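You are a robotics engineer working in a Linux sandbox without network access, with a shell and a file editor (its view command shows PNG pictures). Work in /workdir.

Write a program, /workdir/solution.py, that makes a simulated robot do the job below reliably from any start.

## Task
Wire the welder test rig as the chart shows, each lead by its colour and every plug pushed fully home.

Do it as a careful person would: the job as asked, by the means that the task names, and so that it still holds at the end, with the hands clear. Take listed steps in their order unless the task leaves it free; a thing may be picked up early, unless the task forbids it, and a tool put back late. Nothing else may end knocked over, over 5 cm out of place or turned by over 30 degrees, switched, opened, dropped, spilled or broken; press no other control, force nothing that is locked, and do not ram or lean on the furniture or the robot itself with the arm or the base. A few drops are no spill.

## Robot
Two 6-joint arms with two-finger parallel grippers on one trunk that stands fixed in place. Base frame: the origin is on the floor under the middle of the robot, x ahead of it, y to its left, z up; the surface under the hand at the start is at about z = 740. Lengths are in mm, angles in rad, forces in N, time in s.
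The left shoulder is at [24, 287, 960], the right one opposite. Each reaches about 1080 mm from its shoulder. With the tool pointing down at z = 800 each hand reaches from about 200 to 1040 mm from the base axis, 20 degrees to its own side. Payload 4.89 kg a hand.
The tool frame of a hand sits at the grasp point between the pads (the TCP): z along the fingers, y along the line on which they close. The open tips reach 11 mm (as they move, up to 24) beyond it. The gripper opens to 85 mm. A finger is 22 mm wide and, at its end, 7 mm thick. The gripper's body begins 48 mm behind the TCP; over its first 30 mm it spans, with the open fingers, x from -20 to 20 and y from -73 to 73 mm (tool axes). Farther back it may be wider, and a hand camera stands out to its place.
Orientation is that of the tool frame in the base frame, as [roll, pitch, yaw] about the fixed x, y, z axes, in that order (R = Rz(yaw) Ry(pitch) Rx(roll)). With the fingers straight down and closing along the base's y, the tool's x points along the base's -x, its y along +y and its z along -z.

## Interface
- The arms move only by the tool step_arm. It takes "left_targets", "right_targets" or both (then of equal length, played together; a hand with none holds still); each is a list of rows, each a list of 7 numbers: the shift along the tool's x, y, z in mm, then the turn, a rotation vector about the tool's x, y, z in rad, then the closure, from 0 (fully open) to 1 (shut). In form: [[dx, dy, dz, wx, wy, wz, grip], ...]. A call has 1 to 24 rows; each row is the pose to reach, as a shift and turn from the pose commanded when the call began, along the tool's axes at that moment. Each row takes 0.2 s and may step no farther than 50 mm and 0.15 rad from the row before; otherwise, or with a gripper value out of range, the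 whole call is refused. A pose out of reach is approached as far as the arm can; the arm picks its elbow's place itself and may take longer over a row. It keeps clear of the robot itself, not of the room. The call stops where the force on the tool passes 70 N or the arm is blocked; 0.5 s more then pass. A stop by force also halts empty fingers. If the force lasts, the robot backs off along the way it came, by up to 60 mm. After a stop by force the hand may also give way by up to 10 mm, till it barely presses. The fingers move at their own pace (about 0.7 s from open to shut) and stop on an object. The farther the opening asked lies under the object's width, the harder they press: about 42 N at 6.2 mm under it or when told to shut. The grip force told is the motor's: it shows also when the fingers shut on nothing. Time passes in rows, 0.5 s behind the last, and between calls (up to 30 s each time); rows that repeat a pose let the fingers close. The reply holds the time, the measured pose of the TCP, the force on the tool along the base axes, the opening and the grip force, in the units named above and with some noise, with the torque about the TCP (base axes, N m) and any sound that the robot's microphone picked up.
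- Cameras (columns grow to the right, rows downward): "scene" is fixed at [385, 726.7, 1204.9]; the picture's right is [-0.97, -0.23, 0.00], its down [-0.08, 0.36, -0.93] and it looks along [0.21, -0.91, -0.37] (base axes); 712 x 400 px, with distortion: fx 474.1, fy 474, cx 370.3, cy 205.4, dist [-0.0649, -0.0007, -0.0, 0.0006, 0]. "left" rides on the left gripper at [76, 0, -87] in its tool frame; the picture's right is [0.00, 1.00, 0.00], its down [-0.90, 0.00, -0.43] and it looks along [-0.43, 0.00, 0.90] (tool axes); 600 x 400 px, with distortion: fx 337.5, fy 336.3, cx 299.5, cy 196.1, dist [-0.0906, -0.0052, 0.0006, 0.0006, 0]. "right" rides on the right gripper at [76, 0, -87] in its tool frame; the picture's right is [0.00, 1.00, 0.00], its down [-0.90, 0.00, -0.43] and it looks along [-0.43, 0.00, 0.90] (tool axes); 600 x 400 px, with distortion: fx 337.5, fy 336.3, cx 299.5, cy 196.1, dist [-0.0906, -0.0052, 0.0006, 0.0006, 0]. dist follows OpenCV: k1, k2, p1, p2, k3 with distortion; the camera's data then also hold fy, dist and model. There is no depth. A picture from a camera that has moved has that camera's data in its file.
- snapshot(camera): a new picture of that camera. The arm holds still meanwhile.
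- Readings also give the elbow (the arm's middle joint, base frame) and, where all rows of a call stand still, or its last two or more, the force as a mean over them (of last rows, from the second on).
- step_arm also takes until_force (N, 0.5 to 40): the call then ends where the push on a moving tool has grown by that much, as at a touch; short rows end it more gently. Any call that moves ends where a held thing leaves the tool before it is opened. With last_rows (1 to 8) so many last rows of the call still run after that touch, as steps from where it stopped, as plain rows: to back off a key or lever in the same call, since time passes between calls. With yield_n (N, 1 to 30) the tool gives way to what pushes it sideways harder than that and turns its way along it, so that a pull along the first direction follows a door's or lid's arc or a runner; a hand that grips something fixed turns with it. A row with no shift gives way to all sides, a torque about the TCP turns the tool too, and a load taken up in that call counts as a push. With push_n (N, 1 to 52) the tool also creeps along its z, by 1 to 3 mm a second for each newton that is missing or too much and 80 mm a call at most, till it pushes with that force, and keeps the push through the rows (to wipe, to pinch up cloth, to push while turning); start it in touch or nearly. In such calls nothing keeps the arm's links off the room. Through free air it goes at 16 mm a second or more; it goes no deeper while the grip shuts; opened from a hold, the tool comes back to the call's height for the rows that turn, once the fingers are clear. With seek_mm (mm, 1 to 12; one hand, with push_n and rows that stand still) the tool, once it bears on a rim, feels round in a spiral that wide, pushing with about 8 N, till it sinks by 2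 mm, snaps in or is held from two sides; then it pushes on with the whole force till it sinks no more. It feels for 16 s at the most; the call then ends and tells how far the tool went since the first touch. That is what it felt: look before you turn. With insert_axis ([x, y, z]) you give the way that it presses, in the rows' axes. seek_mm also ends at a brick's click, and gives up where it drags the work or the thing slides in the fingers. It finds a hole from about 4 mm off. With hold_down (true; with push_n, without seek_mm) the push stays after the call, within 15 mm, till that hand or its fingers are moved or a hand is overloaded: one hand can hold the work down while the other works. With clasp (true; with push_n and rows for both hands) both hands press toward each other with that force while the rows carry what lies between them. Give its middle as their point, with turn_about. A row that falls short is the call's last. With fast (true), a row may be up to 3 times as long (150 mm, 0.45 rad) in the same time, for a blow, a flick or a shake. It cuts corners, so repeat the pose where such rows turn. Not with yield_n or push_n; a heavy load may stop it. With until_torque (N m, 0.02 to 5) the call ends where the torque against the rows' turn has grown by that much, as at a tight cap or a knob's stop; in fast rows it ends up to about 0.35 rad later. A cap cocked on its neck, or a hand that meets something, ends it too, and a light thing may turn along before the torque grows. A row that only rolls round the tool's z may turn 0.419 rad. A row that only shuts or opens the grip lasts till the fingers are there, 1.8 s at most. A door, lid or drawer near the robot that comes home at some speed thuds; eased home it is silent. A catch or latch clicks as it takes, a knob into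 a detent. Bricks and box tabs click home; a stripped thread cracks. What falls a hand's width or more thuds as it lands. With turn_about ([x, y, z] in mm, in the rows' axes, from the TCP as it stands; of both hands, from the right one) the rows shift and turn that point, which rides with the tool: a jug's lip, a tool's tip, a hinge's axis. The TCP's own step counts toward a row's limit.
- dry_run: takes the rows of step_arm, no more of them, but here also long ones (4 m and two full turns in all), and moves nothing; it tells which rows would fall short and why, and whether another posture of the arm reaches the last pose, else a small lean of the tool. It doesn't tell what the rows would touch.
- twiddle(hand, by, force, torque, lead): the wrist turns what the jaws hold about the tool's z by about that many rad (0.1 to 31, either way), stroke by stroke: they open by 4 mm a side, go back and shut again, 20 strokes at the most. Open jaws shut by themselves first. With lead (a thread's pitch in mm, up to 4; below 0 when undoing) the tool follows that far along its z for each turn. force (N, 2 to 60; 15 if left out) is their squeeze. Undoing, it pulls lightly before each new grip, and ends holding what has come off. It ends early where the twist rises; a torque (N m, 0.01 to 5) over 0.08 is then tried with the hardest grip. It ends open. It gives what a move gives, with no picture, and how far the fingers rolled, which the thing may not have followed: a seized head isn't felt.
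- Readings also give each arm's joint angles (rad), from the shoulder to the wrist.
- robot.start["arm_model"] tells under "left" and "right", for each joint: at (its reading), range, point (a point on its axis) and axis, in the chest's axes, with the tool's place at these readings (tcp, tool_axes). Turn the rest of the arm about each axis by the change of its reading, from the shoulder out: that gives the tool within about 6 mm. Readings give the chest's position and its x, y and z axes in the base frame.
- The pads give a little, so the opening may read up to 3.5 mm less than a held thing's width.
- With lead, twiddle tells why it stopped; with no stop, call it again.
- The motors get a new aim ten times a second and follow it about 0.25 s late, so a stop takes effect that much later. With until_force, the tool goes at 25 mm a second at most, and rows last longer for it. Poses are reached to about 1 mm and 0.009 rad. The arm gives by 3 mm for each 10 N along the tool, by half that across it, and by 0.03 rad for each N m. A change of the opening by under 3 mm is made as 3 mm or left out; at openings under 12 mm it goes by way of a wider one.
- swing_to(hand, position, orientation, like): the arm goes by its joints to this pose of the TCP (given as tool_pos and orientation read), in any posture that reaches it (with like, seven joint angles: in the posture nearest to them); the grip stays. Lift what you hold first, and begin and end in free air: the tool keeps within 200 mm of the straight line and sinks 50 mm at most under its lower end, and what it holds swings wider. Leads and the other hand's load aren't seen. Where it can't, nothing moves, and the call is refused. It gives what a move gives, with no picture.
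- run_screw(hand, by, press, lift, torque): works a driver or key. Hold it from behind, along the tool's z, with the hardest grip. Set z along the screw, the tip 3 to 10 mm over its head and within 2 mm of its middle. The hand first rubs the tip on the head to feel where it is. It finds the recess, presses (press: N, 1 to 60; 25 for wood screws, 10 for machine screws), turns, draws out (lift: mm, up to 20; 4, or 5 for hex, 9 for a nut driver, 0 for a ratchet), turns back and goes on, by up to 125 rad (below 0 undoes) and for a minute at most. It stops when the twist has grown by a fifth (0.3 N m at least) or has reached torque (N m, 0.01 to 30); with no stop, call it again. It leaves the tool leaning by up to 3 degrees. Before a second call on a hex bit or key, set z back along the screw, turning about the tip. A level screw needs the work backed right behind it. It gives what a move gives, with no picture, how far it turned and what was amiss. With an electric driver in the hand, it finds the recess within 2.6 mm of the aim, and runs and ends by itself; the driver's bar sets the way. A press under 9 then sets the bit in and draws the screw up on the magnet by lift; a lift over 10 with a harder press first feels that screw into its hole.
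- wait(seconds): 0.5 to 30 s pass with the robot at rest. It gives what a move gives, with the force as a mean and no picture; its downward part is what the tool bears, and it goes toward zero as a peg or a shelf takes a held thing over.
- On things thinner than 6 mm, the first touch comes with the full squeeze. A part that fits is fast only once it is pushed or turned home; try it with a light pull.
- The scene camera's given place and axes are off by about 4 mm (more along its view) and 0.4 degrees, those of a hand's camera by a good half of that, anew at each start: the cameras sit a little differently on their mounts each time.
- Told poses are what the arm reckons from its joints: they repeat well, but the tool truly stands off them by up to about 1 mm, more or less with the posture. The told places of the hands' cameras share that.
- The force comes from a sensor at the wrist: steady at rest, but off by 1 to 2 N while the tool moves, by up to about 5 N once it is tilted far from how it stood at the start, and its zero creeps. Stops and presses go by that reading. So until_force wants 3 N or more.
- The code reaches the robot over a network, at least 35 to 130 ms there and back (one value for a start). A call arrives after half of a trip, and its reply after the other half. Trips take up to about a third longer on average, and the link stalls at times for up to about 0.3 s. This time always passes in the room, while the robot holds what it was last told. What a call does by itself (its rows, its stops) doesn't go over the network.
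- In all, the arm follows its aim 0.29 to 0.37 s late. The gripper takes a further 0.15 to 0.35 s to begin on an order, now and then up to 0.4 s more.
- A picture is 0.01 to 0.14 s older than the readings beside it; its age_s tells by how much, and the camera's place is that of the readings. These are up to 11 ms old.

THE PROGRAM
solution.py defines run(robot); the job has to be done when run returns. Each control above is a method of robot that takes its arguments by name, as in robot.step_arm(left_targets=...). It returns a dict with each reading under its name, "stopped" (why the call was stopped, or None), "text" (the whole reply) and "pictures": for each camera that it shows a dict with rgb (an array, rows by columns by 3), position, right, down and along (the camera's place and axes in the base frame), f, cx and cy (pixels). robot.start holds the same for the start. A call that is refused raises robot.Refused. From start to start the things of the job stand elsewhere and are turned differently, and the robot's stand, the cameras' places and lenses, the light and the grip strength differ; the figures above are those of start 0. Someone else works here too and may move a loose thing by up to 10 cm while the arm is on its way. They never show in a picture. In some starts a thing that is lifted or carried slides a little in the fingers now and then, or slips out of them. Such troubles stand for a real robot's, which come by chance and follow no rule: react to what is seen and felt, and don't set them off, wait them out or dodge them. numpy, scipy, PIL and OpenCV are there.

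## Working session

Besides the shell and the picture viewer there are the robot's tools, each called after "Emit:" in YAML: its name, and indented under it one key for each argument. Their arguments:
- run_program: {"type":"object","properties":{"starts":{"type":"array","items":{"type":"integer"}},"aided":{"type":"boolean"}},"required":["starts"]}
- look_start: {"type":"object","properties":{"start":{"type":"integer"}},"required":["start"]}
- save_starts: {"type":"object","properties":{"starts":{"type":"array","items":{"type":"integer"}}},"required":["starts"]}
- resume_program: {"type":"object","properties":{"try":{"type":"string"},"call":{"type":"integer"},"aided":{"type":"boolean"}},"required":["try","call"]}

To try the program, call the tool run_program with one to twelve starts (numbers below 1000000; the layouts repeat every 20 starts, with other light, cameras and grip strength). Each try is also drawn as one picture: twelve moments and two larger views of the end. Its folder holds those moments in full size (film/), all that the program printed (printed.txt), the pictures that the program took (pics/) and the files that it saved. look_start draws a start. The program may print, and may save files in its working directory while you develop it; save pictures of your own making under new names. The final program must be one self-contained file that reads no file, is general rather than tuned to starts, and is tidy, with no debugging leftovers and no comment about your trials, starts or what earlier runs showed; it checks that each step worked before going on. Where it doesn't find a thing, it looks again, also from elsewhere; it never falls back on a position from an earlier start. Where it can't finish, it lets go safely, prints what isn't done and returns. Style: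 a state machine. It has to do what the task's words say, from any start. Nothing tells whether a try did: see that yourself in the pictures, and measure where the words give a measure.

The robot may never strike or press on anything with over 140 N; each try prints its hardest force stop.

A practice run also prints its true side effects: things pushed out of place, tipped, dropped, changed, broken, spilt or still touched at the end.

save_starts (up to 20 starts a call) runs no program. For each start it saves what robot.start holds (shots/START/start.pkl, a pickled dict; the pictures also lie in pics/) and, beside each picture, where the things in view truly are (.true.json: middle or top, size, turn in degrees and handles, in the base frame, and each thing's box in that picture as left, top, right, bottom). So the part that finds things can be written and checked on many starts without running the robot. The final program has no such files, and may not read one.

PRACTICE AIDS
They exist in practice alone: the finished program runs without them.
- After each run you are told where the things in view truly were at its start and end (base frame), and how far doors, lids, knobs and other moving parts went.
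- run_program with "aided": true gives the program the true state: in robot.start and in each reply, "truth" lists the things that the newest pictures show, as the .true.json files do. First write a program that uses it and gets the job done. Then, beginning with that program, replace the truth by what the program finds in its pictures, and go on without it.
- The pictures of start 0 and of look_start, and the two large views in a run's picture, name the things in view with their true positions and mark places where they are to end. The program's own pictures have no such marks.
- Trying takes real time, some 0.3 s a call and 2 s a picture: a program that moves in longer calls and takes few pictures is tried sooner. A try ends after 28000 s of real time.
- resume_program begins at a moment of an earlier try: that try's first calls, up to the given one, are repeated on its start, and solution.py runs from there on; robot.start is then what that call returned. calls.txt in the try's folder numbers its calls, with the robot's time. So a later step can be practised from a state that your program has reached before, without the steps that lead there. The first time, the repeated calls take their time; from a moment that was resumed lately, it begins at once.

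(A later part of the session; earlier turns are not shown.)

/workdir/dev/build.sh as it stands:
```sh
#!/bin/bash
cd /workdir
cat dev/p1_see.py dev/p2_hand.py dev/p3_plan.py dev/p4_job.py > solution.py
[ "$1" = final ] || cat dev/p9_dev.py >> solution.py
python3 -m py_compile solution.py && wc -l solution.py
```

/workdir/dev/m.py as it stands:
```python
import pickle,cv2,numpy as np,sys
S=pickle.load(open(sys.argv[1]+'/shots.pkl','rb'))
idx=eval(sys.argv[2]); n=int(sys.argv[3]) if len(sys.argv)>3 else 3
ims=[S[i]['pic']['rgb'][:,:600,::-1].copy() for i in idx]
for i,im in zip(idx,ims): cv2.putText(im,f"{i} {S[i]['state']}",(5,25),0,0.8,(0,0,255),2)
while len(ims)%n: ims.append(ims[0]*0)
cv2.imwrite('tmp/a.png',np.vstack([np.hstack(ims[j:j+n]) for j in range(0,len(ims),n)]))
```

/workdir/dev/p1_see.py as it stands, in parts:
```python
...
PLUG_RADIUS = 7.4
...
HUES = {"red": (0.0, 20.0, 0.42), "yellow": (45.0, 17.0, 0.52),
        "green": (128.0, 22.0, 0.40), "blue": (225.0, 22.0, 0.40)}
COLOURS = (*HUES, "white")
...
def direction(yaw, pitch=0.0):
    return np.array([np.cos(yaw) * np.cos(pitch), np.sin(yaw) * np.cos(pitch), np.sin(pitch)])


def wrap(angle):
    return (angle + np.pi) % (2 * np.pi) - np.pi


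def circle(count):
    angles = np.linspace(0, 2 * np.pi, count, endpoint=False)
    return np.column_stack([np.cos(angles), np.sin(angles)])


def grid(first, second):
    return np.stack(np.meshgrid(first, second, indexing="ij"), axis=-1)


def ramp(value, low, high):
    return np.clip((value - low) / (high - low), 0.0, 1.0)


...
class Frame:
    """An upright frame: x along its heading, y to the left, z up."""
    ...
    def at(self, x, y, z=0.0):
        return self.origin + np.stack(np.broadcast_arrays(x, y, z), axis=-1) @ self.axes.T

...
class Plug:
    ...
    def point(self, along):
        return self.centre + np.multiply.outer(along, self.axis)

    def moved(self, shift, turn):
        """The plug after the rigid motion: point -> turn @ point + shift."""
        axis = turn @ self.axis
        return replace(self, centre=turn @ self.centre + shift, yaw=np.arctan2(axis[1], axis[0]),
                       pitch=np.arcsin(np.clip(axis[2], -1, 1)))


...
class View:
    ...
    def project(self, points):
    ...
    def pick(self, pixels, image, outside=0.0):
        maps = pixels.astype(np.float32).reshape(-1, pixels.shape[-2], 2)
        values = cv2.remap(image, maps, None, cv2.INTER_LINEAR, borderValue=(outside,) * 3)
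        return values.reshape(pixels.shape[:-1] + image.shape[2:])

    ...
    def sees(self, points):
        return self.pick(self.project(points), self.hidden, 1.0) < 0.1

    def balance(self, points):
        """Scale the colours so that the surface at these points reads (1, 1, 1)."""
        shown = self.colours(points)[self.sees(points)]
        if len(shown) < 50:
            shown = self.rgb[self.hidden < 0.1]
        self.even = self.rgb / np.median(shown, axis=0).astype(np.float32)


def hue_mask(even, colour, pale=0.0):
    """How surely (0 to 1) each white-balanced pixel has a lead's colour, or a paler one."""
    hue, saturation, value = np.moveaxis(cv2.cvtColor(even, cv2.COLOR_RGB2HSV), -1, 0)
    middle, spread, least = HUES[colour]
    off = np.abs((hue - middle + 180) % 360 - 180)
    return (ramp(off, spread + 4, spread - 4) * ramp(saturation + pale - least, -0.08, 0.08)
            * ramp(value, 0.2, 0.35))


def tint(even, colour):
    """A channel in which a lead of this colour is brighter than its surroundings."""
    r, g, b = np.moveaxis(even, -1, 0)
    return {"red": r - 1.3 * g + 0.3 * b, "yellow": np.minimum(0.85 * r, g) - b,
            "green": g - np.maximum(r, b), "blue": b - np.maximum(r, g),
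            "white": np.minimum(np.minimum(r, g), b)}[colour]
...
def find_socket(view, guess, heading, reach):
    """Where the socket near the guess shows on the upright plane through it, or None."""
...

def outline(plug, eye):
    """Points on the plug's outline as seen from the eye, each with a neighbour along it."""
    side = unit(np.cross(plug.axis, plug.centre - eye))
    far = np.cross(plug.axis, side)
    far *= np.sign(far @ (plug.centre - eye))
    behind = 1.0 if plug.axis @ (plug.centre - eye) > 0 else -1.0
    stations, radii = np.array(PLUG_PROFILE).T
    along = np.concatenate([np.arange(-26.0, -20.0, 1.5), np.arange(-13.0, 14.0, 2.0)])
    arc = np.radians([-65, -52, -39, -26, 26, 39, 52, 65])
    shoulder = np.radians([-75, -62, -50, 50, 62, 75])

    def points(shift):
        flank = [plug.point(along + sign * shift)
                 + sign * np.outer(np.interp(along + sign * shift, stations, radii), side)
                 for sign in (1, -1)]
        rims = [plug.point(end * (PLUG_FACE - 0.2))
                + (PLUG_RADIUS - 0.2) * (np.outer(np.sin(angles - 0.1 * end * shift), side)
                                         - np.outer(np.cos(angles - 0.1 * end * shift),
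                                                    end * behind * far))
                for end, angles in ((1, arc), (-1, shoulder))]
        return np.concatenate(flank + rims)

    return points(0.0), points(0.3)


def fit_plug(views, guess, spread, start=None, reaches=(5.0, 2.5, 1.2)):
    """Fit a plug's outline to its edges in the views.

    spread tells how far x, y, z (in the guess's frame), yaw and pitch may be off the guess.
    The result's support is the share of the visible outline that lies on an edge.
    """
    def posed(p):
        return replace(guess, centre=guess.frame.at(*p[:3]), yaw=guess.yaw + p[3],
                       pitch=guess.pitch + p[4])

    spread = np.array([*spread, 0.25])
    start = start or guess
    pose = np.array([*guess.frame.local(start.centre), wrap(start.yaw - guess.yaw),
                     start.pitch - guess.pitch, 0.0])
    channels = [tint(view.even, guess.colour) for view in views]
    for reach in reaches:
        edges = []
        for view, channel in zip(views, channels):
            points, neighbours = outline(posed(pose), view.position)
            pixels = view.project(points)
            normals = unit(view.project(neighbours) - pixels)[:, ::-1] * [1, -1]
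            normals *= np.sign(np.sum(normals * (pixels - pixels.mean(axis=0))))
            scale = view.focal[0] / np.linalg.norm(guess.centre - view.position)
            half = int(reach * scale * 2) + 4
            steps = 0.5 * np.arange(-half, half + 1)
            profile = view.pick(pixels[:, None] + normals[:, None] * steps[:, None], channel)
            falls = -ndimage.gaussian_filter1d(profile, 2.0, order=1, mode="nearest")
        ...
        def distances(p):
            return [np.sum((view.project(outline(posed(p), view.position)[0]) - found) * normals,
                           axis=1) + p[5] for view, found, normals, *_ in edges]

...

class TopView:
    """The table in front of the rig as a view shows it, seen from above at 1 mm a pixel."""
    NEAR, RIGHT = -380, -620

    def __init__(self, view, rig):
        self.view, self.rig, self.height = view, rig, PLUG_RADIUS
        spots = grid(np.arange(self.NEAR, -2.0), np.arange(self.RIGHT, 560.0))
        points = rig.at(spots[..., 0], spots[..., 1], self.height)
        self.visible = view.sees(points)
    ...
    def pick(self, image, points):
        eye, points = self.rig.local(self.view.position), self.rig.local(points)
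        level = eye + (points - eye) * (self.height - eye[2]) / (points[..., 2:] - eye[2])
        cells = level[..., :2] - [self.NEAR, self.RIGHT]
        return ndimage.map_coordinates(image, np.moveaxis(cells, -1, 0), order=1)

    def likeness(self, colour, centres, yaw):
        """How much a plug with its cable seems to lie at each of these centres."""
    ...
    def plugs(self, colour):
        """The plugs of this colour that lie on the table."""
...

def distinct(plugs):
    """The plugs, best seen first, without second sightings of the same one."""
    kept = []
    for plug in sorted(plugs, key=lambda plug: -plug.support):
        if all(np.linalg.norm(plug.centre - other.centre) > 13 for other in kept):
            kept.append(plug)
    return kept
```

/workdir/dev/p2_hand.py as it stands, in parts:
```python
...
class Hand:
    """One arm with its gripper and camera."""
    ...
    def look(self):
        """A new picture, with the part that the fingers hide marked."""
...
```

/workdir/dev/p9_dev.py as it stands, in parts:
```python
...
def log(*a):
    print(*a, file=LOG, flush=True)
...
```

View /workdir/tmp/a.png

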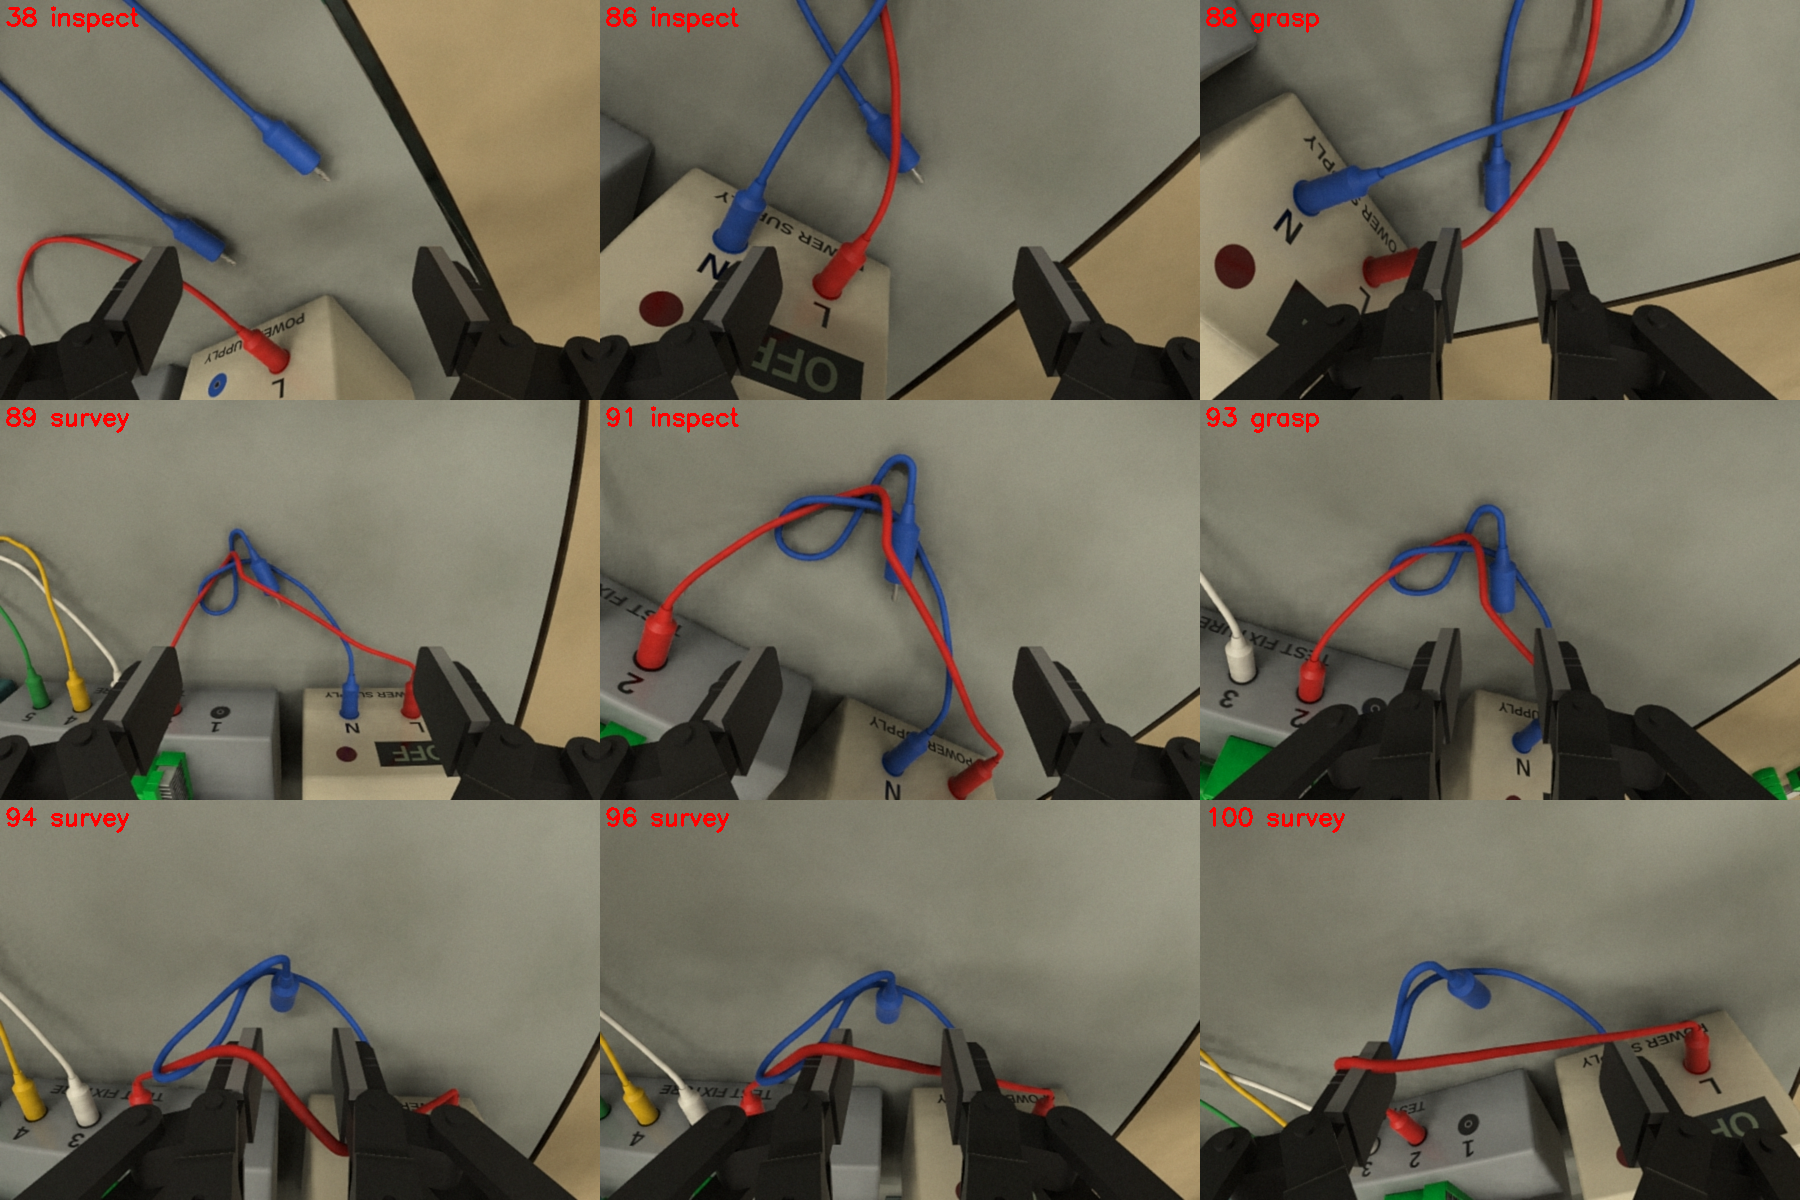

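```bash
cd /workdir
ls -la --time-style=full-iso runs/007_start2*/shots.pkl runs/007_start2*/solution.py | awk '{print $7,$9}' | sort | head -24; awk '/enter call/,/release call/' runs/009_start1/log.txt | grep "#\|call" | awk '{ if ($0 ~ /call/) printf "\n%s: ", $1; else { match($0,/F\[[^]]*\]/); f=substr($0,RSTART+2,RLENGTH-3); split(f,a," "); match($0,/d=[-0-9.]*/); printf "%s/%.0f%s ", substr($0,RSTART+2,RLENGTH-2), -a[1], ($0 ~ /snap/ ? "*":"") } }' | grep -v release
```

```text
00:38:16.636506911 runs/007_start21/solution.py
00:38:17.014748912 runs/007_start20/solution.py
00:38:17.268045703 runs/007_start22/solution.py
00:38:17.436160303 runs/007_start24/solution.py
00:38:28.432767498 runs/007_start23/solution.py
00:38:29.018923758 runs/007_start20/shots.pkl
00:38:29.538532609 runs/007_start21/shots.pkl
00:38:29.755107944 runs/007_start29/solution.py
00:38:29.769988055 runs/007_start22/shots.pkl
00:38:30.437134212 runs/007_start24/shots.pkl
00:38:30.778344156 runs/007_start27/solution.py
00:38:31.055687394 runs/007_start28/solution.py
00:38:38.980656943 runs/007_start25/solution.py
00:38:39.334924193 runs/007_start23/shots.pkl
00:38:40.834536609 runs/007_start26/solution.py
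00:38:41.374924279 runs/007_start29/shots.pkl
00:38:41.482924284 runs/007_start27/shots.pkl
00:38:43.318924361 runs/007_start28/shots.pkl
00:38:51.482924705 runs/007_start26/shots.pkl
00:38:51.731222323 runs/007_start25/shots.pkl

enter: -22.3/-0 -4.7/0 -2.6/-1 -0.7/0 0.1/4 1.5/2 3.4/3 4.4/3 5.8/3 
push: 7.1/5 8.0/7 8.9/8 9.3/10 10.1/9 11.3/9* 12.7/9 13.9/13 13.9/15 13.9/4 
enter: -22.0/-0 -4.4/0 -1.4/1 -0.5/2 1.2/3 1.7/5 2.8/5 4.6/6 5.3/7 6.0/10 
push: 7.0/12 7.5/14 8.2/14 9.4/14* 10.6/14 11.8/16 11.9/20 12.0/5 
enter: -22.3/0 -5.0/0 -1.6/1 -0.6/0 0.4/1 2.0/2 2.9/5 4.0/6 4.9/6 6.6/7 
push: 7.8/9 8.3/12 8.8/13 9.0/15 9.5/19 10.2/17 12.4/17* 13.4/18 14.3/20 14.3/27 14.3/0 
enter: -22.5/0 -5.6/-0 -2.8/-0 -0.5/1 0.5/3 0.8/4 2.5/5 3.2/7 3.9/5 6.0/7 6.7/11 
push: 7.6/12 7.7/15 8.3/18 9.1/21 9.6/17 11.3/17* 13.1/20 13.5/21 13.5/27 13.5/4 
enter: -22.9/0 -5.6/1 -3.0/1 -1.4/1 -0.3/8 -0.1/11 -0.2/0 -5.5/1 -5.5/0 -2.7/1 -1.5/1 0.7/1 1.8/3 2.5/5 3.4/8 4.7/5 6.0/8 
push: 7.1/12 8.3/14 8.7/16 9.0/20 9.5/20 9.6/16 12.1/16* 13.2/23 13.5/27 13.5/30 13.5/1 
enter: -22.1/0 -5.3/1 -1.7/1 -0.8/3 0.4/7 0.4/10 0.4/16 0.4/1 -4.5/1 -4.7/0 -1.6/0 -0.4/4 0.4/7 0.5/13 0.5/0 -4.7/1 -4.7/1 -1.5/1 -0.4/4 0.3/7 0.3/13 0.3/0 -4.6/1 -4.3/1 -1.6/0 -0.0/5 0.4/8 0.4/14 0.4/0 -3.8/1 -4.2/2 -1.1/2 0.1/7 0.5/11 0.3/0 -3.8/0 -4.3/1 -1.2/1 0.3/1 2.2/2 3.1/5 4.1/7 4.9/5 
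push: 7.3/6 7.8/9 8.6/10 8.9/13 9.3/15 10.1/14 12.3/14* 13.8/16 14.3/18 14.3/21 14.4/5 
enter: -21.4/1 -4.0/1 -1.1/3 -0.7/8 -0.6/14 -0.4/-0 -3.9/0 -4.2/1 -1.1/1 0.6/3 1.8/5 2.7/7 3.6/5 5.4/9 6.5/10 
push: 6.9/12 7.2/15 8.2/16 8.7/14 9.9/17 11.0/15* 12.6/19 12.6/22 12.7/25 12.7/4 
enter: -20.2/0 -3.5/0 -0.3/0 1.0/1 2.1/3 3.5/2 5.1/4 6.8/6 
push: 7.2/8 7.9/9 8.7/9 10.5/9 11.6/9* 13.0/11 13.0/15 13.0/21 13.0/2 
enter: -20.2/1 -3.0/1 0.2/4 0.3/2 2.7/4 4.3/4 5.9/5 7.0/6 
push: 7.7/8 8.7/10 9.1/8 11.2/9* 12.1/8 13.2/14 13.3/17 13.3/1 
```

```bash
cd /workdir && cat > dev/off.py <<'EOF'
import sys,pickle,time,glob
exec(''.join(open(f'/workdir/dev/{n}.py').read() for n in ('p1_see','p2_hand','p3_plan','p4_job')))
np.set_printoptions(precision=1,suppress=True,linewidth=200)
class FakeRobot:
    def __init__(s,x): s.x=x
    def snapshot(s,camera): return {'pictures':{camera:s.x['pic']}}
def hand_of(x):
    h=Hand.__new__(Hand); h.robot=FakeRobot(x); h.name=x['hand']; h.side=1 if h.name=='left' else -1
    h.reply={h.name+'_tool_pos':x['pos'],h.name+'_orientation':Rotation.from_matrix(x['axes']).as_euler('xyz'),h.name+'_gripper_width':x['width']}
    h.camera=x['camera']; h.mount=x['mount']; h.rig=x['rig'] and Frame(*x['rig']); h.sockets=x['sockets']
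    return h
def load(run): return pickle.load(open(f'/workdir/runs/{run}/shots.pkl','rb'))
def ps(p): return 'None' if p is None else f"{p.colour[0]}{p.centre} y{np.degrees(p.yaw):.0f} p{np.degrees(p.pitch):.1f} s{p.support:.2f}"
def true_plug(x,plug):
    T=x['truth']; T=T['things'] if isinstance(T,dict) else T
    c=[t for t in T or [] if t['name']==plug.colour+' test plug']
    return min(c,key=lambda t:np.linalg.norm(t['centre']-plug.centre)) if c else None
def crop(v,plugs,size=70,k=3,at=None):
    c=v.project(np.array([plugs[0].centre if at is None else at]))[0]
    M=np.array([[k,0,size*k-c[0]*k],[0,k,size*k-c[1]*k]])
    im=cv2.warpAffine(np.clip(v.rgb[...,::-1]*1.2,0,255).astype(np.uint8),M,(2*size*k,2*size*k),flags=cv2.INTER_CUBIC)
    for p,col in zip(plugs,((255,0,255),(255,255,0),(0,0,0))):
        for q in v.project(outline(p,v.position)[0]):
            q=M@[*q,1]; cv2.circle(im,(int(round(q[0])),int(round(q[1]))),1,col,-1)
    return im
def sheet(ims,n=5):
    ims=list(ims)
    while len(ims)%n: ims.append(ims[0]*0)
    cv2.imwrite('/workdir/tmp/a.png',np.vstack([np.hstack(ims[j:j+n]) for j in range(0,len(ims),n)]))
EOF
cat > dev/t6.py <<'EOF'
exec(open('/workdir/dev/off.py').read())
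S=load(sys.argv[1]); ims=[]
for i,x in enumerate(S):
    if x['state']=='aim':
        h=hand_of(x); v=h.look(); e=Plug(*x['held']).moved(h.position,h.axes)
        f=fit_plug([v],e,(3,0.5,2,0.02,0.15))
        t=true_plug(x,e); s=find_socket(v,h.sockets[x['socket']],h.rig.heading,4)
        print(i,x['socket'],ps(e),'| fit',ps(f),'| true',t['centre'],t['tilt'],t['foot_top_z'],'sock',None if s is None else s-h.sockets[x['socket']])
        ims.append(crop(v,[f],60,3))
for i,x in enumerate(S):
    if x['state']=='release':
        h=hand_of(x); v=h.look(); e=Plug(x['plug'][0],h.sockets[x['socket']]-15*direction(h.rig.heading),h.rig.heading)
        f=fit_plug([v],e,(8,0.7,0.4,0.02,0.02))
        print(i,x['socket'],ps(e),'| fit',ps(f))
        ims.append(crop(v,[f,e],45,4))
sheet(ims)
EOF
python3 dev/t6.py 009_start1
```

```text
19 L r[694.2 194.3 782.5] y0 p0.0 s0.00 | fit r[693.7 194.3 781.9] y0 p-3.4 s0.80 | true [696.0, 194.0, 782.0] 89 [773.0, 790.0] sock [ 0.  -0.8 -0.3]
26 2 r[695.2 -24.4 781.7] y0 p0.2 s0.00 | fit r[695.9 -23.7 781.9] y-1 p-0.3 s0.68 | true [697.0, -24.0, 782.0] 91 [773.0, 792.0] sock [ 0.   0.  -1.2]
33 EARTH g[ 693.5 -369.5  781.3] y-0 p-0.2 s0.00 | fit g[ 693.8 -368.6  781.2] y-1 p-0.6 s0.77 | true [695.0, -369.0, 782.0] 91 [774.0, 791.0] sock [0.  0.2 0.4]
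40 N b[694.  138.6 781.8] y-0 p0.0 s0.00 | fit b[694.4 138.7 781.4] y-0 p-0.8 s0.81 | true [696.0, 138.0, 782.0] 91 [774.0, 790.0] sock [ 0.  -0.3 -0.4]
52 PROBE w[ 693.5 -259.4  780.9] y-0 p-0.9 s0.00 | fit w[ 693.6 -258.8  780.3] y-0 p-0.9 s0.76 | true [695.0, -259.0, 781.0] 90 [773.0, 788.0] sock [0.  0.2 0.3]
59 5 g[ 694.7 -159.9  780.8] y-0 p-0.7 s0.00 | fit g[ 692.6 -159.1  779. ] y-0 p-4.2 s0.82 | true [695.0, -160.0, 778.0] 89 [769.0, 787.0] sock [ 0.   0.3 -0.1]
66 3 w[695.5 -70.1 779.6] y-0 p-0.7 s0.00 | fit w[695.4 -69.2 778.9] y-0 p1.0 s0.80 | true [697.0, -70.0, 779.0] 92 [769.0, 789.0] sock [ 0.   0.4 -0.9]
75 4 y[ 696.7 -114.9  779.7] y-0 p-0.6 s0.00 | fit y[ 697.8 -114.3  779.9] y-0 p0.9 s0.87 | true [698.0, -115.0, 782.0] 90 [773.0, 790.0] sock [ 0.   0.1 -0.7]
82 FLASH y[ 696.  -315.1  780.9] y-0 p-0.9 s0.00 | fit y[ 696.8 -314.4  780.8] y-1 p-1.6 s0.80 | true [698.0, -315.0, 781.0] 89 [772.0, 791.0] sock [0.  0.1 0. ]
20 L r[730.  194.  782.1] y0 p0.0 s0.00 | fit r[731.6 193.5 782.2] y-0 p1.6 s0.88
27 2 r[730.7 -24.7 782. ] y-0 p0.0 s0.00 | fit r[729.5 -24.3 781.8] y-1 p-0.6 s1.00
34 EARTH g[ 729.3 -369.7  781.3] y-0 p0.0 s0.00 | fit g[ 731.8 -369.3  781.4] y-0 p1.7 s0.82
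41 N b[730.  137.8 781.9] y0 p0.0 s0.00 | fit b[731.8 137.6 782.1] y0 p1.6 s0.86
53 PROBE w[ 729.9 -259.9  781.3] y-0 p0.0 s0.00 | fit w[ 731.8 -259.5  781.5] y-0 p1.2 s0.86
60 5 g[ 730.3 -159.8  781.6] y-0 p0.0 s0.00 | fit g[ 730.6 -159.6  781.5] y-0 p-0.5 s1.00
67 3 w[730.4 -69.9 781.9] y-0 p0.0 s0.00 | fit w[729.3 -69.5 781.7] y-0 p-1.0 s1.00
76 4 y[ 730.4 -114.8  781.7] y-0 p0.0 s0.00 | fit y[ 730.6 -114.5  781.6] y-0 p-1.2 s1.00
83 FLASH y[ 729.7 -314.9  781.3] y-0 p0.0 s0.00 | fit y[ 731.8 -314.2  781.4] y-0 p1.5 s0.90
```

View /workdir/tmp/a.png

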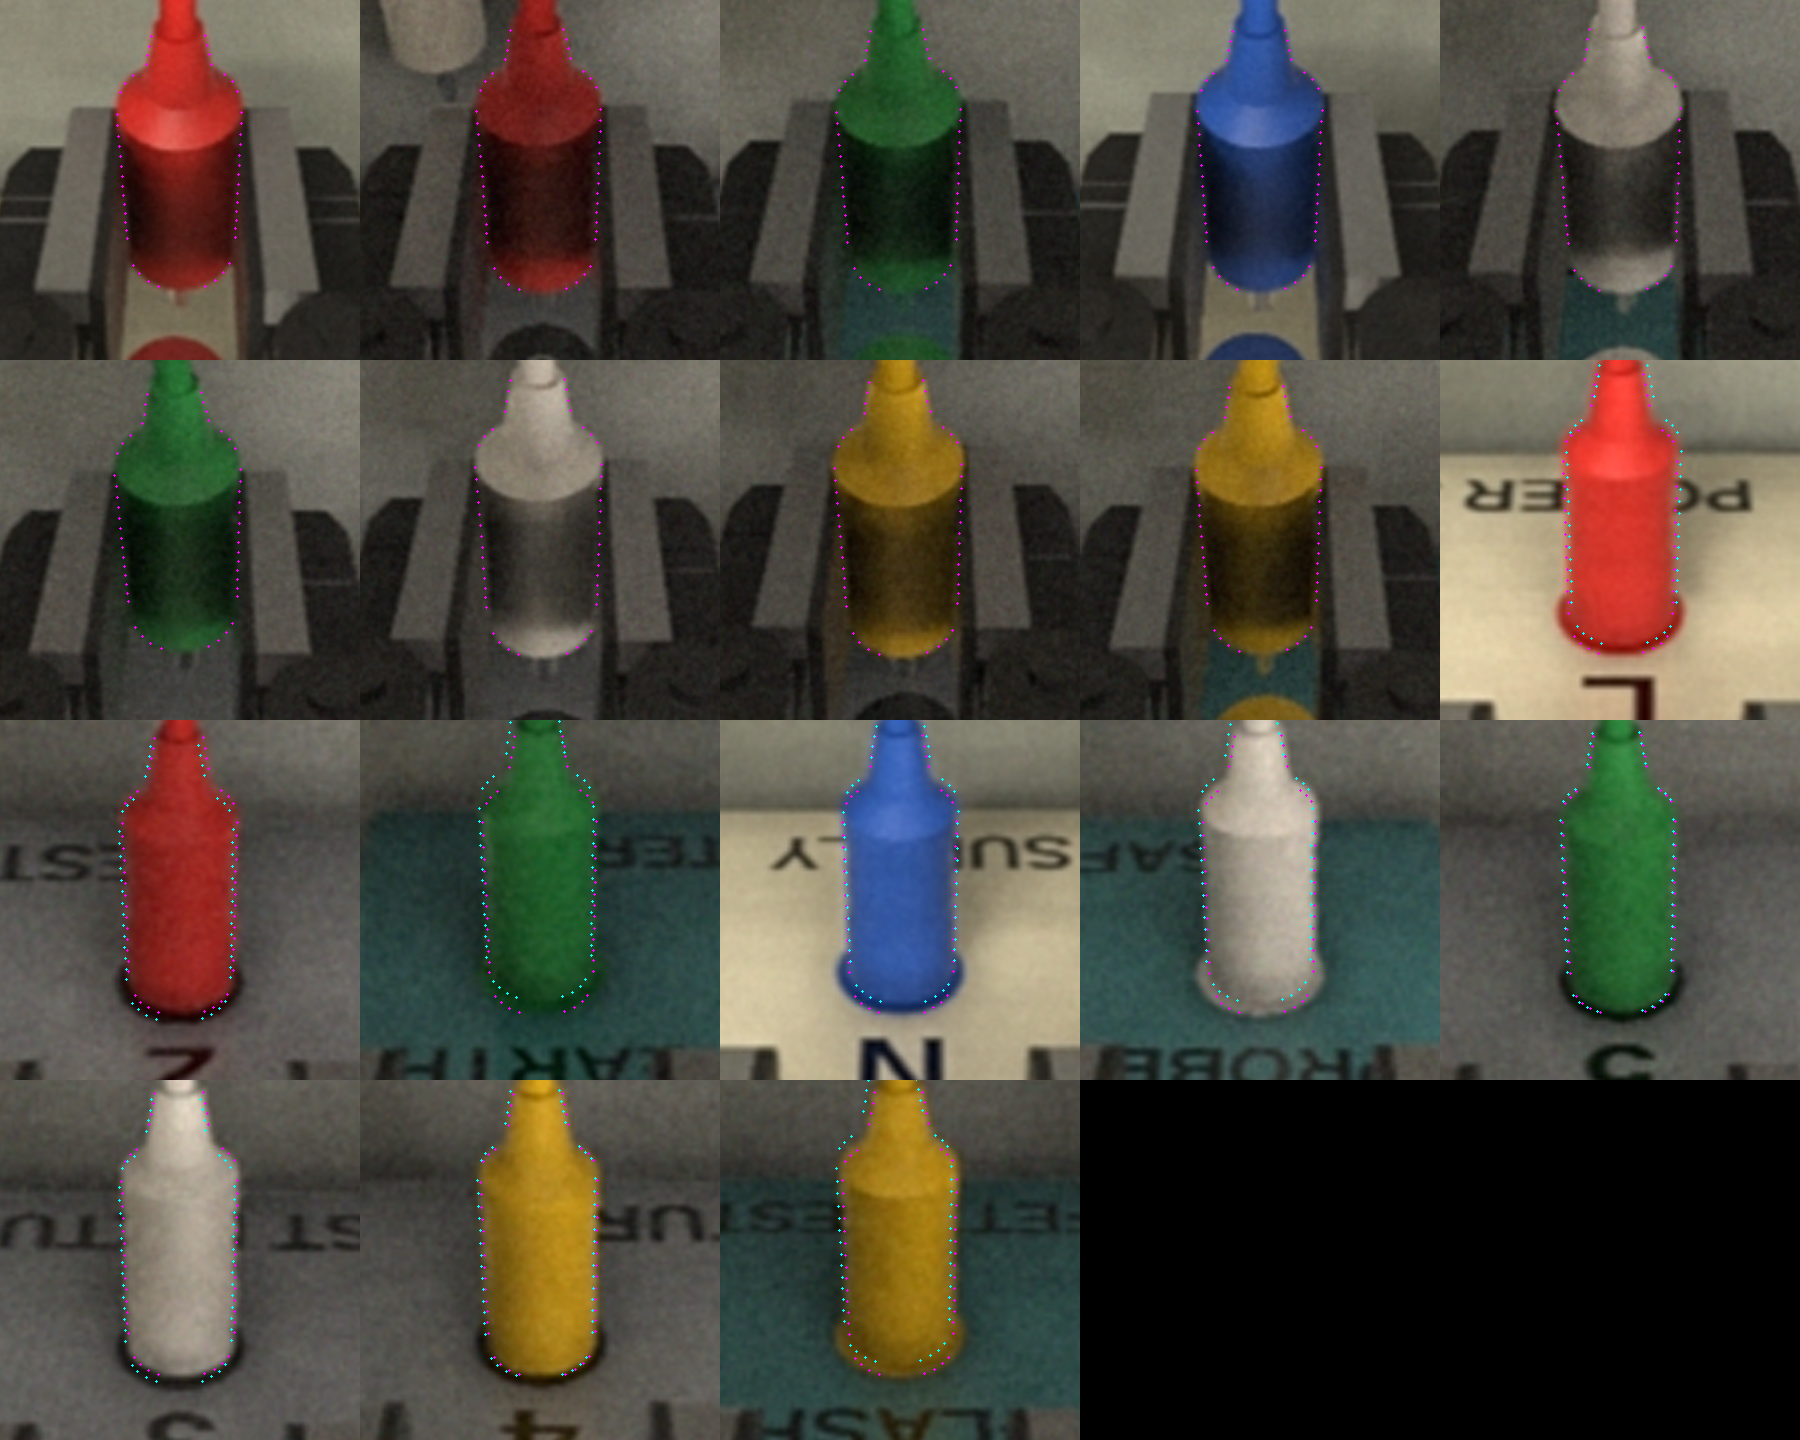

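```bash
cd /workdir && cp -r dev dev_v1 && python3 - <<'EOF'
s=open('dev/p1_see.py').read()
s=s.replace('''        self.even = self.rgb / np.median(shown, axis=0).astype(np.float32)
''','''        self.even = self.rgb / np.median(shown, axis=0).astype(np.float32)

    @functools.cached_property
    def masks(self):
        """For each lead, how surely each pixel of the balanced picture has its colour."""
        even = cv2.GaussianBlur(self.even, (0, 0), 0.6)
        even[self.hidden > 0] = 1.0
        light = even.min(axis=-1)
        coarse = np.clip(light[::4, ::4] * 100, 1, 255).astype(np.uint8)
        ground = cv2.resize(cv2.medianBlur(coarse, 21), light.shape[::-1]) / np.float32(100)
        white = (ramp(light / np.maximum(ground, 0.6), 1.12, 1.28)
                 * ramp(light / even.max(axis=-1), 0.7, 0.8))
        return {**{colour: hue_mask(even, colour) for colour in HUES}, "white": white}

    def shows(self, colour, points):
        return self.pick(self.project(points), self.masks[colour])
''')
s=s.replace('''        maps = pixels.astype(np.float32).reshape(-1, pixels.shape[-2], 2)
''','''        maps = pixels.astype(np.float32).reshape(-1, pixels.shape[-2], 2)
''')
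old=s[s.index("class TopView:"):s.index("def distinct(plugs)")]
s=s.replace(old,'''def likeness(view, colour, centres, yaw):
    """How much a plug with its cable seems to lie at each of these centres."""
    def mean(along, across):
        spots = grid(np.array(along, float), np.array(across, float)).reshape(-1, 2)
        return view.shows(colour, centres[:, None] + Frame(np.zeros(3), yaw).at(*spots.T)).mean(axis=1)

    barrel = mean(range(-12, 13, 4), (-5, -2, 2, 5))
    tail = mean((-21, -24, -27, -31), (0,))
    around = (mean(range(-12, 13, 6), (-12, 12)) + mean((-26, -30), (-7, 7))
              + mean((22, 25), (-4, 0, 4)))
    return barrel * (0.7 + 0.3 * tail) - 0.3 * around


def find_plugs(view, rig, colours):
    """The plugs of these colours that lie on the table in front of the rig."""
    spots = grid(np.arange(-380.0, -2.0), np.arange(-620.0, 560.0))
    table = rig.at(spots[..., 0], spots[..., 1], PLUG_RADIUS)
    pixels = view.project(table)
    shifts = rig.at(*grid(*[np.arange(-10.0, 11, 2)] * 2).reshape(-1, 2).T) - rig.origin
    yaws = np.radians(np.arange(-180, 180, 10))
    found = []
    for colour in colours:
        mask = view.pick(pixels, view.masks[colour])
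        thick, wide = cv2.GaussianBlur(mask, (0, 0), 4.5), cv2.blur(mask, (45, 45))
        peaks = (thick == ndimage.maximum_filter(thick, 21)) & (thick > 0.55) & (wide < 0.6)
        for peak in table[peaks][np.argsort(wide[peaks])[:12]]:
            scores = np.array([likeness(view, colour, peak + shifts, yaw) for yaw in yaws])
            turn, spot = np.unravel_index(np.argmax(scores), scores.shape)
            if scores[turn, spot] < 0.45:
                continue
            plug = fit_plug([view], Plug(colour, peak + shifts[spot], yaws[turn]), LYING)
            if plug.support > 0.5 and view.sees(plug.point(np.array([-30.0, 0, 24]))).all():
                found.append(plug)
    return distinct(found)


''')
s=s.replace('''        if all(np.linalg.norm(plug.centre - other.centre) > 13 for other in kept):''','''        if all(np.linalg.norm(plug.centre - other.centre) > 13 or other.colour != plug.colour
               for other in kept):''')
s=s.replace('''def outline(plug, eye):
    """Points on the plug's outline as seen from the eye, each with a neighbour along it."""
''','''# How far a plug's x, y, z (in its own frame), yaw and pitch may be off a guess.
LYING = (8.0, 8.0, 0.3, 0.3, 0.02)
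PROPPED = (5.0, 5.0, 4.0, 0.2, 0.15)
IN_HAND = (3.0, 0.6, 2.0, 0.015, 0.08)
IN_SOCKET = (8.0, 0.7, 0.3, 0.02, 0.01)


def outline(plug, eye, front=True):
    """Points on the plug's outline as seen from the eye, each with a neighbour along it."""
''')
s=s.replace('''    arc = np.radians([-65, -52, -39, -26, 26, 39, 52, 65])
''','''    arc = np.radians([-65, -52, -39, -26, 26, 39, 52, 65] if front else [])
''')
s=s.replace('''def fit_plug(views, guess, spread, start=None, reaches=(5.0, 2.5, 1.2)):
    """Fit a plug's outline to its edges in the views.

    spread tells how far x, y, z (in the guess's frame), yaw and pitch may be off the guess.
''','''def fit_plug(views, guess, spread, start=None, front=True):
    """Fit a plug's outline, with or without its front rim, to its edges in the views.

''')
s=s.replace("    for reach in reaches:\n","    for reach in (5.0, 2.5, 1.2):\n")
s=s.replace("outline(posed(pose), view.position)","outline(posed(pose), view.position, front)")
s=s.replace('''            return [np.sum((view.project(outline(posed(p), view.position)[0]) - found) * normals,
                           axis=1) + p[5] for view, found, normals, *_ in edges]''','''            return [np.sum((view.project(outline(posed(p), view.position, front)[0]) - found)
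                           * normals, axis=1) + p[5] for view, found, normals, *_ in edges]''')
open('dev/p1_see.py','w').write(s)
EOF
cat > dev/t7.py <<'EOF'
exec(open('/workdir/dev/off.py').read())
# detection check on survey / inspect shots against the truth
def things(x):
    T=x['truth']; return (T['things'] if isinstance(T,dict) else T) or []
for run in sys.argv[1:]:
    S=load(run); n=0; E=[]
    for i,x in enumerate(S):
        if x['state'] in('survey',) and x['truth']:
            h=hand_of(x); v=h.look(); t0=time.time(); P=find_plugs(v,h.rig,COLOURS); dt=time.time()-t0
            T=[t for t in things(x) if 'test plug' in t['name'] and t['centre'][2]<775]
            for t in T:
                c=np.array(t['centre']); ax=direction(np.radians(t['yaw']+90))
                m=[p for p in P if p.colour==t['name'].split()[0] and np.linalg.norm(p.centre-c)<12]
                if m: E.append([*(m[0].centre-c),np.degrees(wrap(m[0].yaw-np.radians(t['yaw']+90)))])
                elif v.sees(np.array([c-33*ax,c,c+27*ax])).all(): print(run,i,'missed',t['name'],c)
            for p in P:
                if not any(p.colour==t['name'].split()[0] and np.linalg.norm(p.centre-t['centre'])<12 for t in T): print(run,i,'false',ps(p))
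    E=np.array(E); print(run,len(E),E.mean(0),E.std(0),np.abs(E).max(0),round(dt,2))
EOF
python3 dev/t7.py 009_start1
cat > dev/t8.py <<'EOF'
exec(open('/workdir/dev/off.py').read())
S=load(sys.argv[1]); ims=[]
for i,x in enumerate(S):
    if x['state']=='release':
        h=hand_of(x); v=h.look(); e=Plug(x['plug'][0],h.sockets[x['socket']]-15*direction(h.rig.heading),h.rig.heading)
        f=fit_plug([v],e,IN_SOCKET,front=False)
        print(i,x['socket'],f.centre-e.centre,f.support)
    if x['state']=='inspect' and S[i-1]['state']!='inspect':
        hs=[hand_of(y) for y in S[i:i+2]]; vs=[h.look() for h in hs]; e=Plug(*x['plug']); t=true_plug(x,e)
        print('   insp',i,t['centre'],t['yaw']+90,t['tilt'],'|',ps(fit_plug(vs,e,LYING)),'|',ps(fit_plug(vs,e,PROPPED)))
EOF
python3 dev/t8.py 009_start1
```

```text
009_start1 21 false r[754.6 207.4 747.2] y-177 p-0.1 s0.68
009_start1 29 false r[754.8 207.9 747.2] y-177 p-0.0 s0.70
009_start1 35 false r[749.6   8.8 747. ] y-175 p0.1 s0.74
009_start1 35 false g[ 754.  -384.6  747. ] y178 p-0.1 s0.72
009_start1 36 false r[754.9 207.3 747.2] y-178 p-0.1 s0.70
009_start1 42 false b[753.3 143.5 747.2] y-179 p0.1 s0.70
009_start1 42 false r[755.  207.5 747.2] y-177 p-0.1 s0.65
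009_start1 43 false r[747.4   8.8 747. ] y-174 p0.2 s0.59
009_start1 43 false g[ 754.5 -385.2  747. ] y176 p-0.1 s0.53
009_start1 47 false g[ 754.  -384.9  747. ] y179 p0.0 s0.75
009_start1 48 false b[754.5 143.7 747.2] y-180 p-0.1 s0.76
009_start1 48 false r[754.8 207.7 747.2] y-177 p-0.1 s0.68
009_start1 54 false w[ 751.3 -259.9  747. ] y-178 p-0.0 s0.82
009_start1 54 false r[746.7   7.6 747. ] y-174 p0.0 s0.58
009_start1 54 false g[ 753.3 -384.9  747. ] y176 p-0.1 s0.57
009_start1 55 false b[754.2 143.8 747.2] y-180 p-0.1 s0.86
009_start1 55 false r[755.  207.8 747.2] y-178 p-0.0 s0.74
009_start1 61 false w[ 749.5 -259.8  747. ] y177 p0.0 s0.78
009_start1 61 false g[ 753.4 -384.8  747. ] y178 p-0.1 s0.66
009_start1 62 false b[752.3 143.7 747.2] y-180 p0.0 s0.73
009_start1 62 false r[754.8 207.5 747.2] y-177 p-0.1 s0.62
009_start1 68 false w[ 748.8 -259.9  747. ] y178 p-0.1 s0.74
009_start1 68 false g[ 753.1 -385.1  747. ] y177 p0.0 s0.64
009_start1 69 false b[754.  143.5 747.2] y-179 p0.0 s0.77
009_start1 69 false r[755.  207.4 747.2] y-177 p0.0 s0.73
009_start1 77 false r[751.2   7.7 747. ] y-178 p0.1 s0.88
009_start1 77 false w[ 751.3 -259.6  747. ] y-179 p0.0 s0.82
009_start1 77 false g[ 752.9 -384.6  747. ] y179 p-0.1 s0.66
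009_start1 78 false b[754.5 143.5 747.2] y-180 p-0.1 s0.83
009_start1 78 false r[755.  207.3 747.2] y-178 p-0.1 s0.76
009_start1 84 false y[ 753.6 -322.5  747. ] y180 p-0.1 s0.84
009_start1 84 false g[ 752.7 -384.8  747. ] y178 p-0.1 s0.70
009_start1 84 false w[ 748.  -260.1  747. ] y-176 p-0.1 s0.62
009_start1 85 false b[755.  143.4 747.2] y-180 p-0.1 s0.77
009_start1 85 false r[755.  207.3 747.2] y-178 p-0.1 s0.68
009_start1 89 false b[754.5 143.5 747.2] y-180 p-0.2 s0.84
009_start1 90 false w[ 750.7 -260.   747. ] y-178 p-0.1 s0.86
009_start1 90 false y[ 751.9 -322.6  747. ] y179 p-0.1 s0.80
009_start1 90 false r[750.7   8.5 747. ] y-173 p0.1 s0.74
009_start1 94 false y[ 752.3 -152.5  747.2] y162 p-0.0 s0.51
009_start1 95 false y[ 753.7 -322.5  747. ] y180 p-0.2 s0.80
009_start1 95 false r[750.1  10.8 747. ] y-181 p0.0 s0.76
009_start1 95 false g[ 753.3 -384.6  747. ] y181 p-0.0 s0.65
009_start1 95 false w[ 747.5 -260.1  747. ] y-176 p-0.1 s0.52
009_start1 96 missed blue test plug [632.  72. 773.]
009_start1 100 missed blue test plug [631.  72. 773.]
009_start1 100 false b[646.6  62.8 747.1] y22 p-0.3 s0.54
009_start1 82 [-1.1  0.9 -0.6  0.2] [0.7 0.7 0.9 1. ] [2.5 2.4 6.8 5.6] 0.16
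   insp 16 [613.0, 102.0, 747.0] 6.0 90 | r[612.1 102.1 746.9] y6 p-0.6 s1.00 | r[612.1 102.1 746.8] y6 p-0.7 s1.00
20 L [ 0.7 -0.5 -0. ] 0.9285714285714286
   insp 23 [628.0, 20.0, 748.0] -46.0 90 | r[627.   22.  746.7] y-46 p0.2 s0.94 | r[627.1  22.  746.4] y-46 p1.0 s0.92
27 2 [-1.1  0.4 -0. ] 1.0
   insp 30 [568.0, -310.0, 747.0] 11.0 90 | g[ 566.7 -310.   747.1] y11 p-0.9 s0.94 | g[ 566.7 -310.   747.3] y11 p-0.7 s0.94
34 EARTH [ 1.1  0.3 -0. ] 0.9285714285714286
   insp 37 [638.0, 279.0, 747.0] 12.0 90 | b[635.8 279.4 747.8] y12 p-1.1 s1.00 | b[635.7 279.4 748.1] y12 p-0.7 s1.00
41 N [ 0.8 -0.2 -0. ] 0.9285714285714286
   insp 44 [691.0, -42.0, 747.0] 3.0 90 | w[689.3 -41.5 747.1] y3 p-1.0 s0.94 | w[689.2 -41.5 747.3] y3 p-0.8 s0.94
   insp 49 [696.0, -128.0, 747.0] 3.0 90 | w[ 694.5 -127.4  747.4] y3 p-0.7 s0.98 | w[ 694.4 -127.4  747.7] y3 p-0.5 s0.98
53 PROBE [1.  0.4 0. ] 0.9285714285714286
   insp 56 [563.0, -223.0, 748.0] 66.0 90 | g[ 562.5 -223.9  747.1] y65 p-0.6 s0.76 | g[ 561.8 -223.4  749.9] y65 p0.2 s0.74
60 5 [ 0.4  0.3 -0. ] 1.0
   insp 63 [690.0, -45.0, 748.0] 31.0 90 | w[688.2 -45.2 747.3] y30 p-2.4 s0.94 | w[688.  -45.2 747.9] y30 p-3.1 s0.90
67 3 [-0.9  0.4 -0. ] 1.0
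   insp 70 [614.0, -158.0, 748.0] -6.0 90 | y[ 612.6 -157.   746.9] y-6 p-0.1 s0.94 | y[ 612.6 -157.   746.9] y-6 p0.3 s0.94
76 4 [ 0.4  0.4 -0. ] 1.0
   insp 79 [619.0, -178.0, 748.0] -25.0 90 | y[ 618.  -176.7  746.8] y-25 p-0.4 s0.78 | y[ 618.  -176.7  746.7] y-25 p-0.2 s0.76
83 FLASH [1.3 0.6 0. ] 0.9523809523809523
   insp 86 [668.0, 185.0, 748.0] 69.0 90 | b[667.1 184.6 747.3] y69 p-0.6 s0.82 | b[666.9 184.5 747.8] y70 p1.7 s0.80
   insp 91 [627.0, 63.0, 754.0] 24.0 94 | b[626.8  62.4 748.2] y22 p-3.2 s0.16 | b[624.9  63.6 754.1] y25 p2.0 s0.72
```

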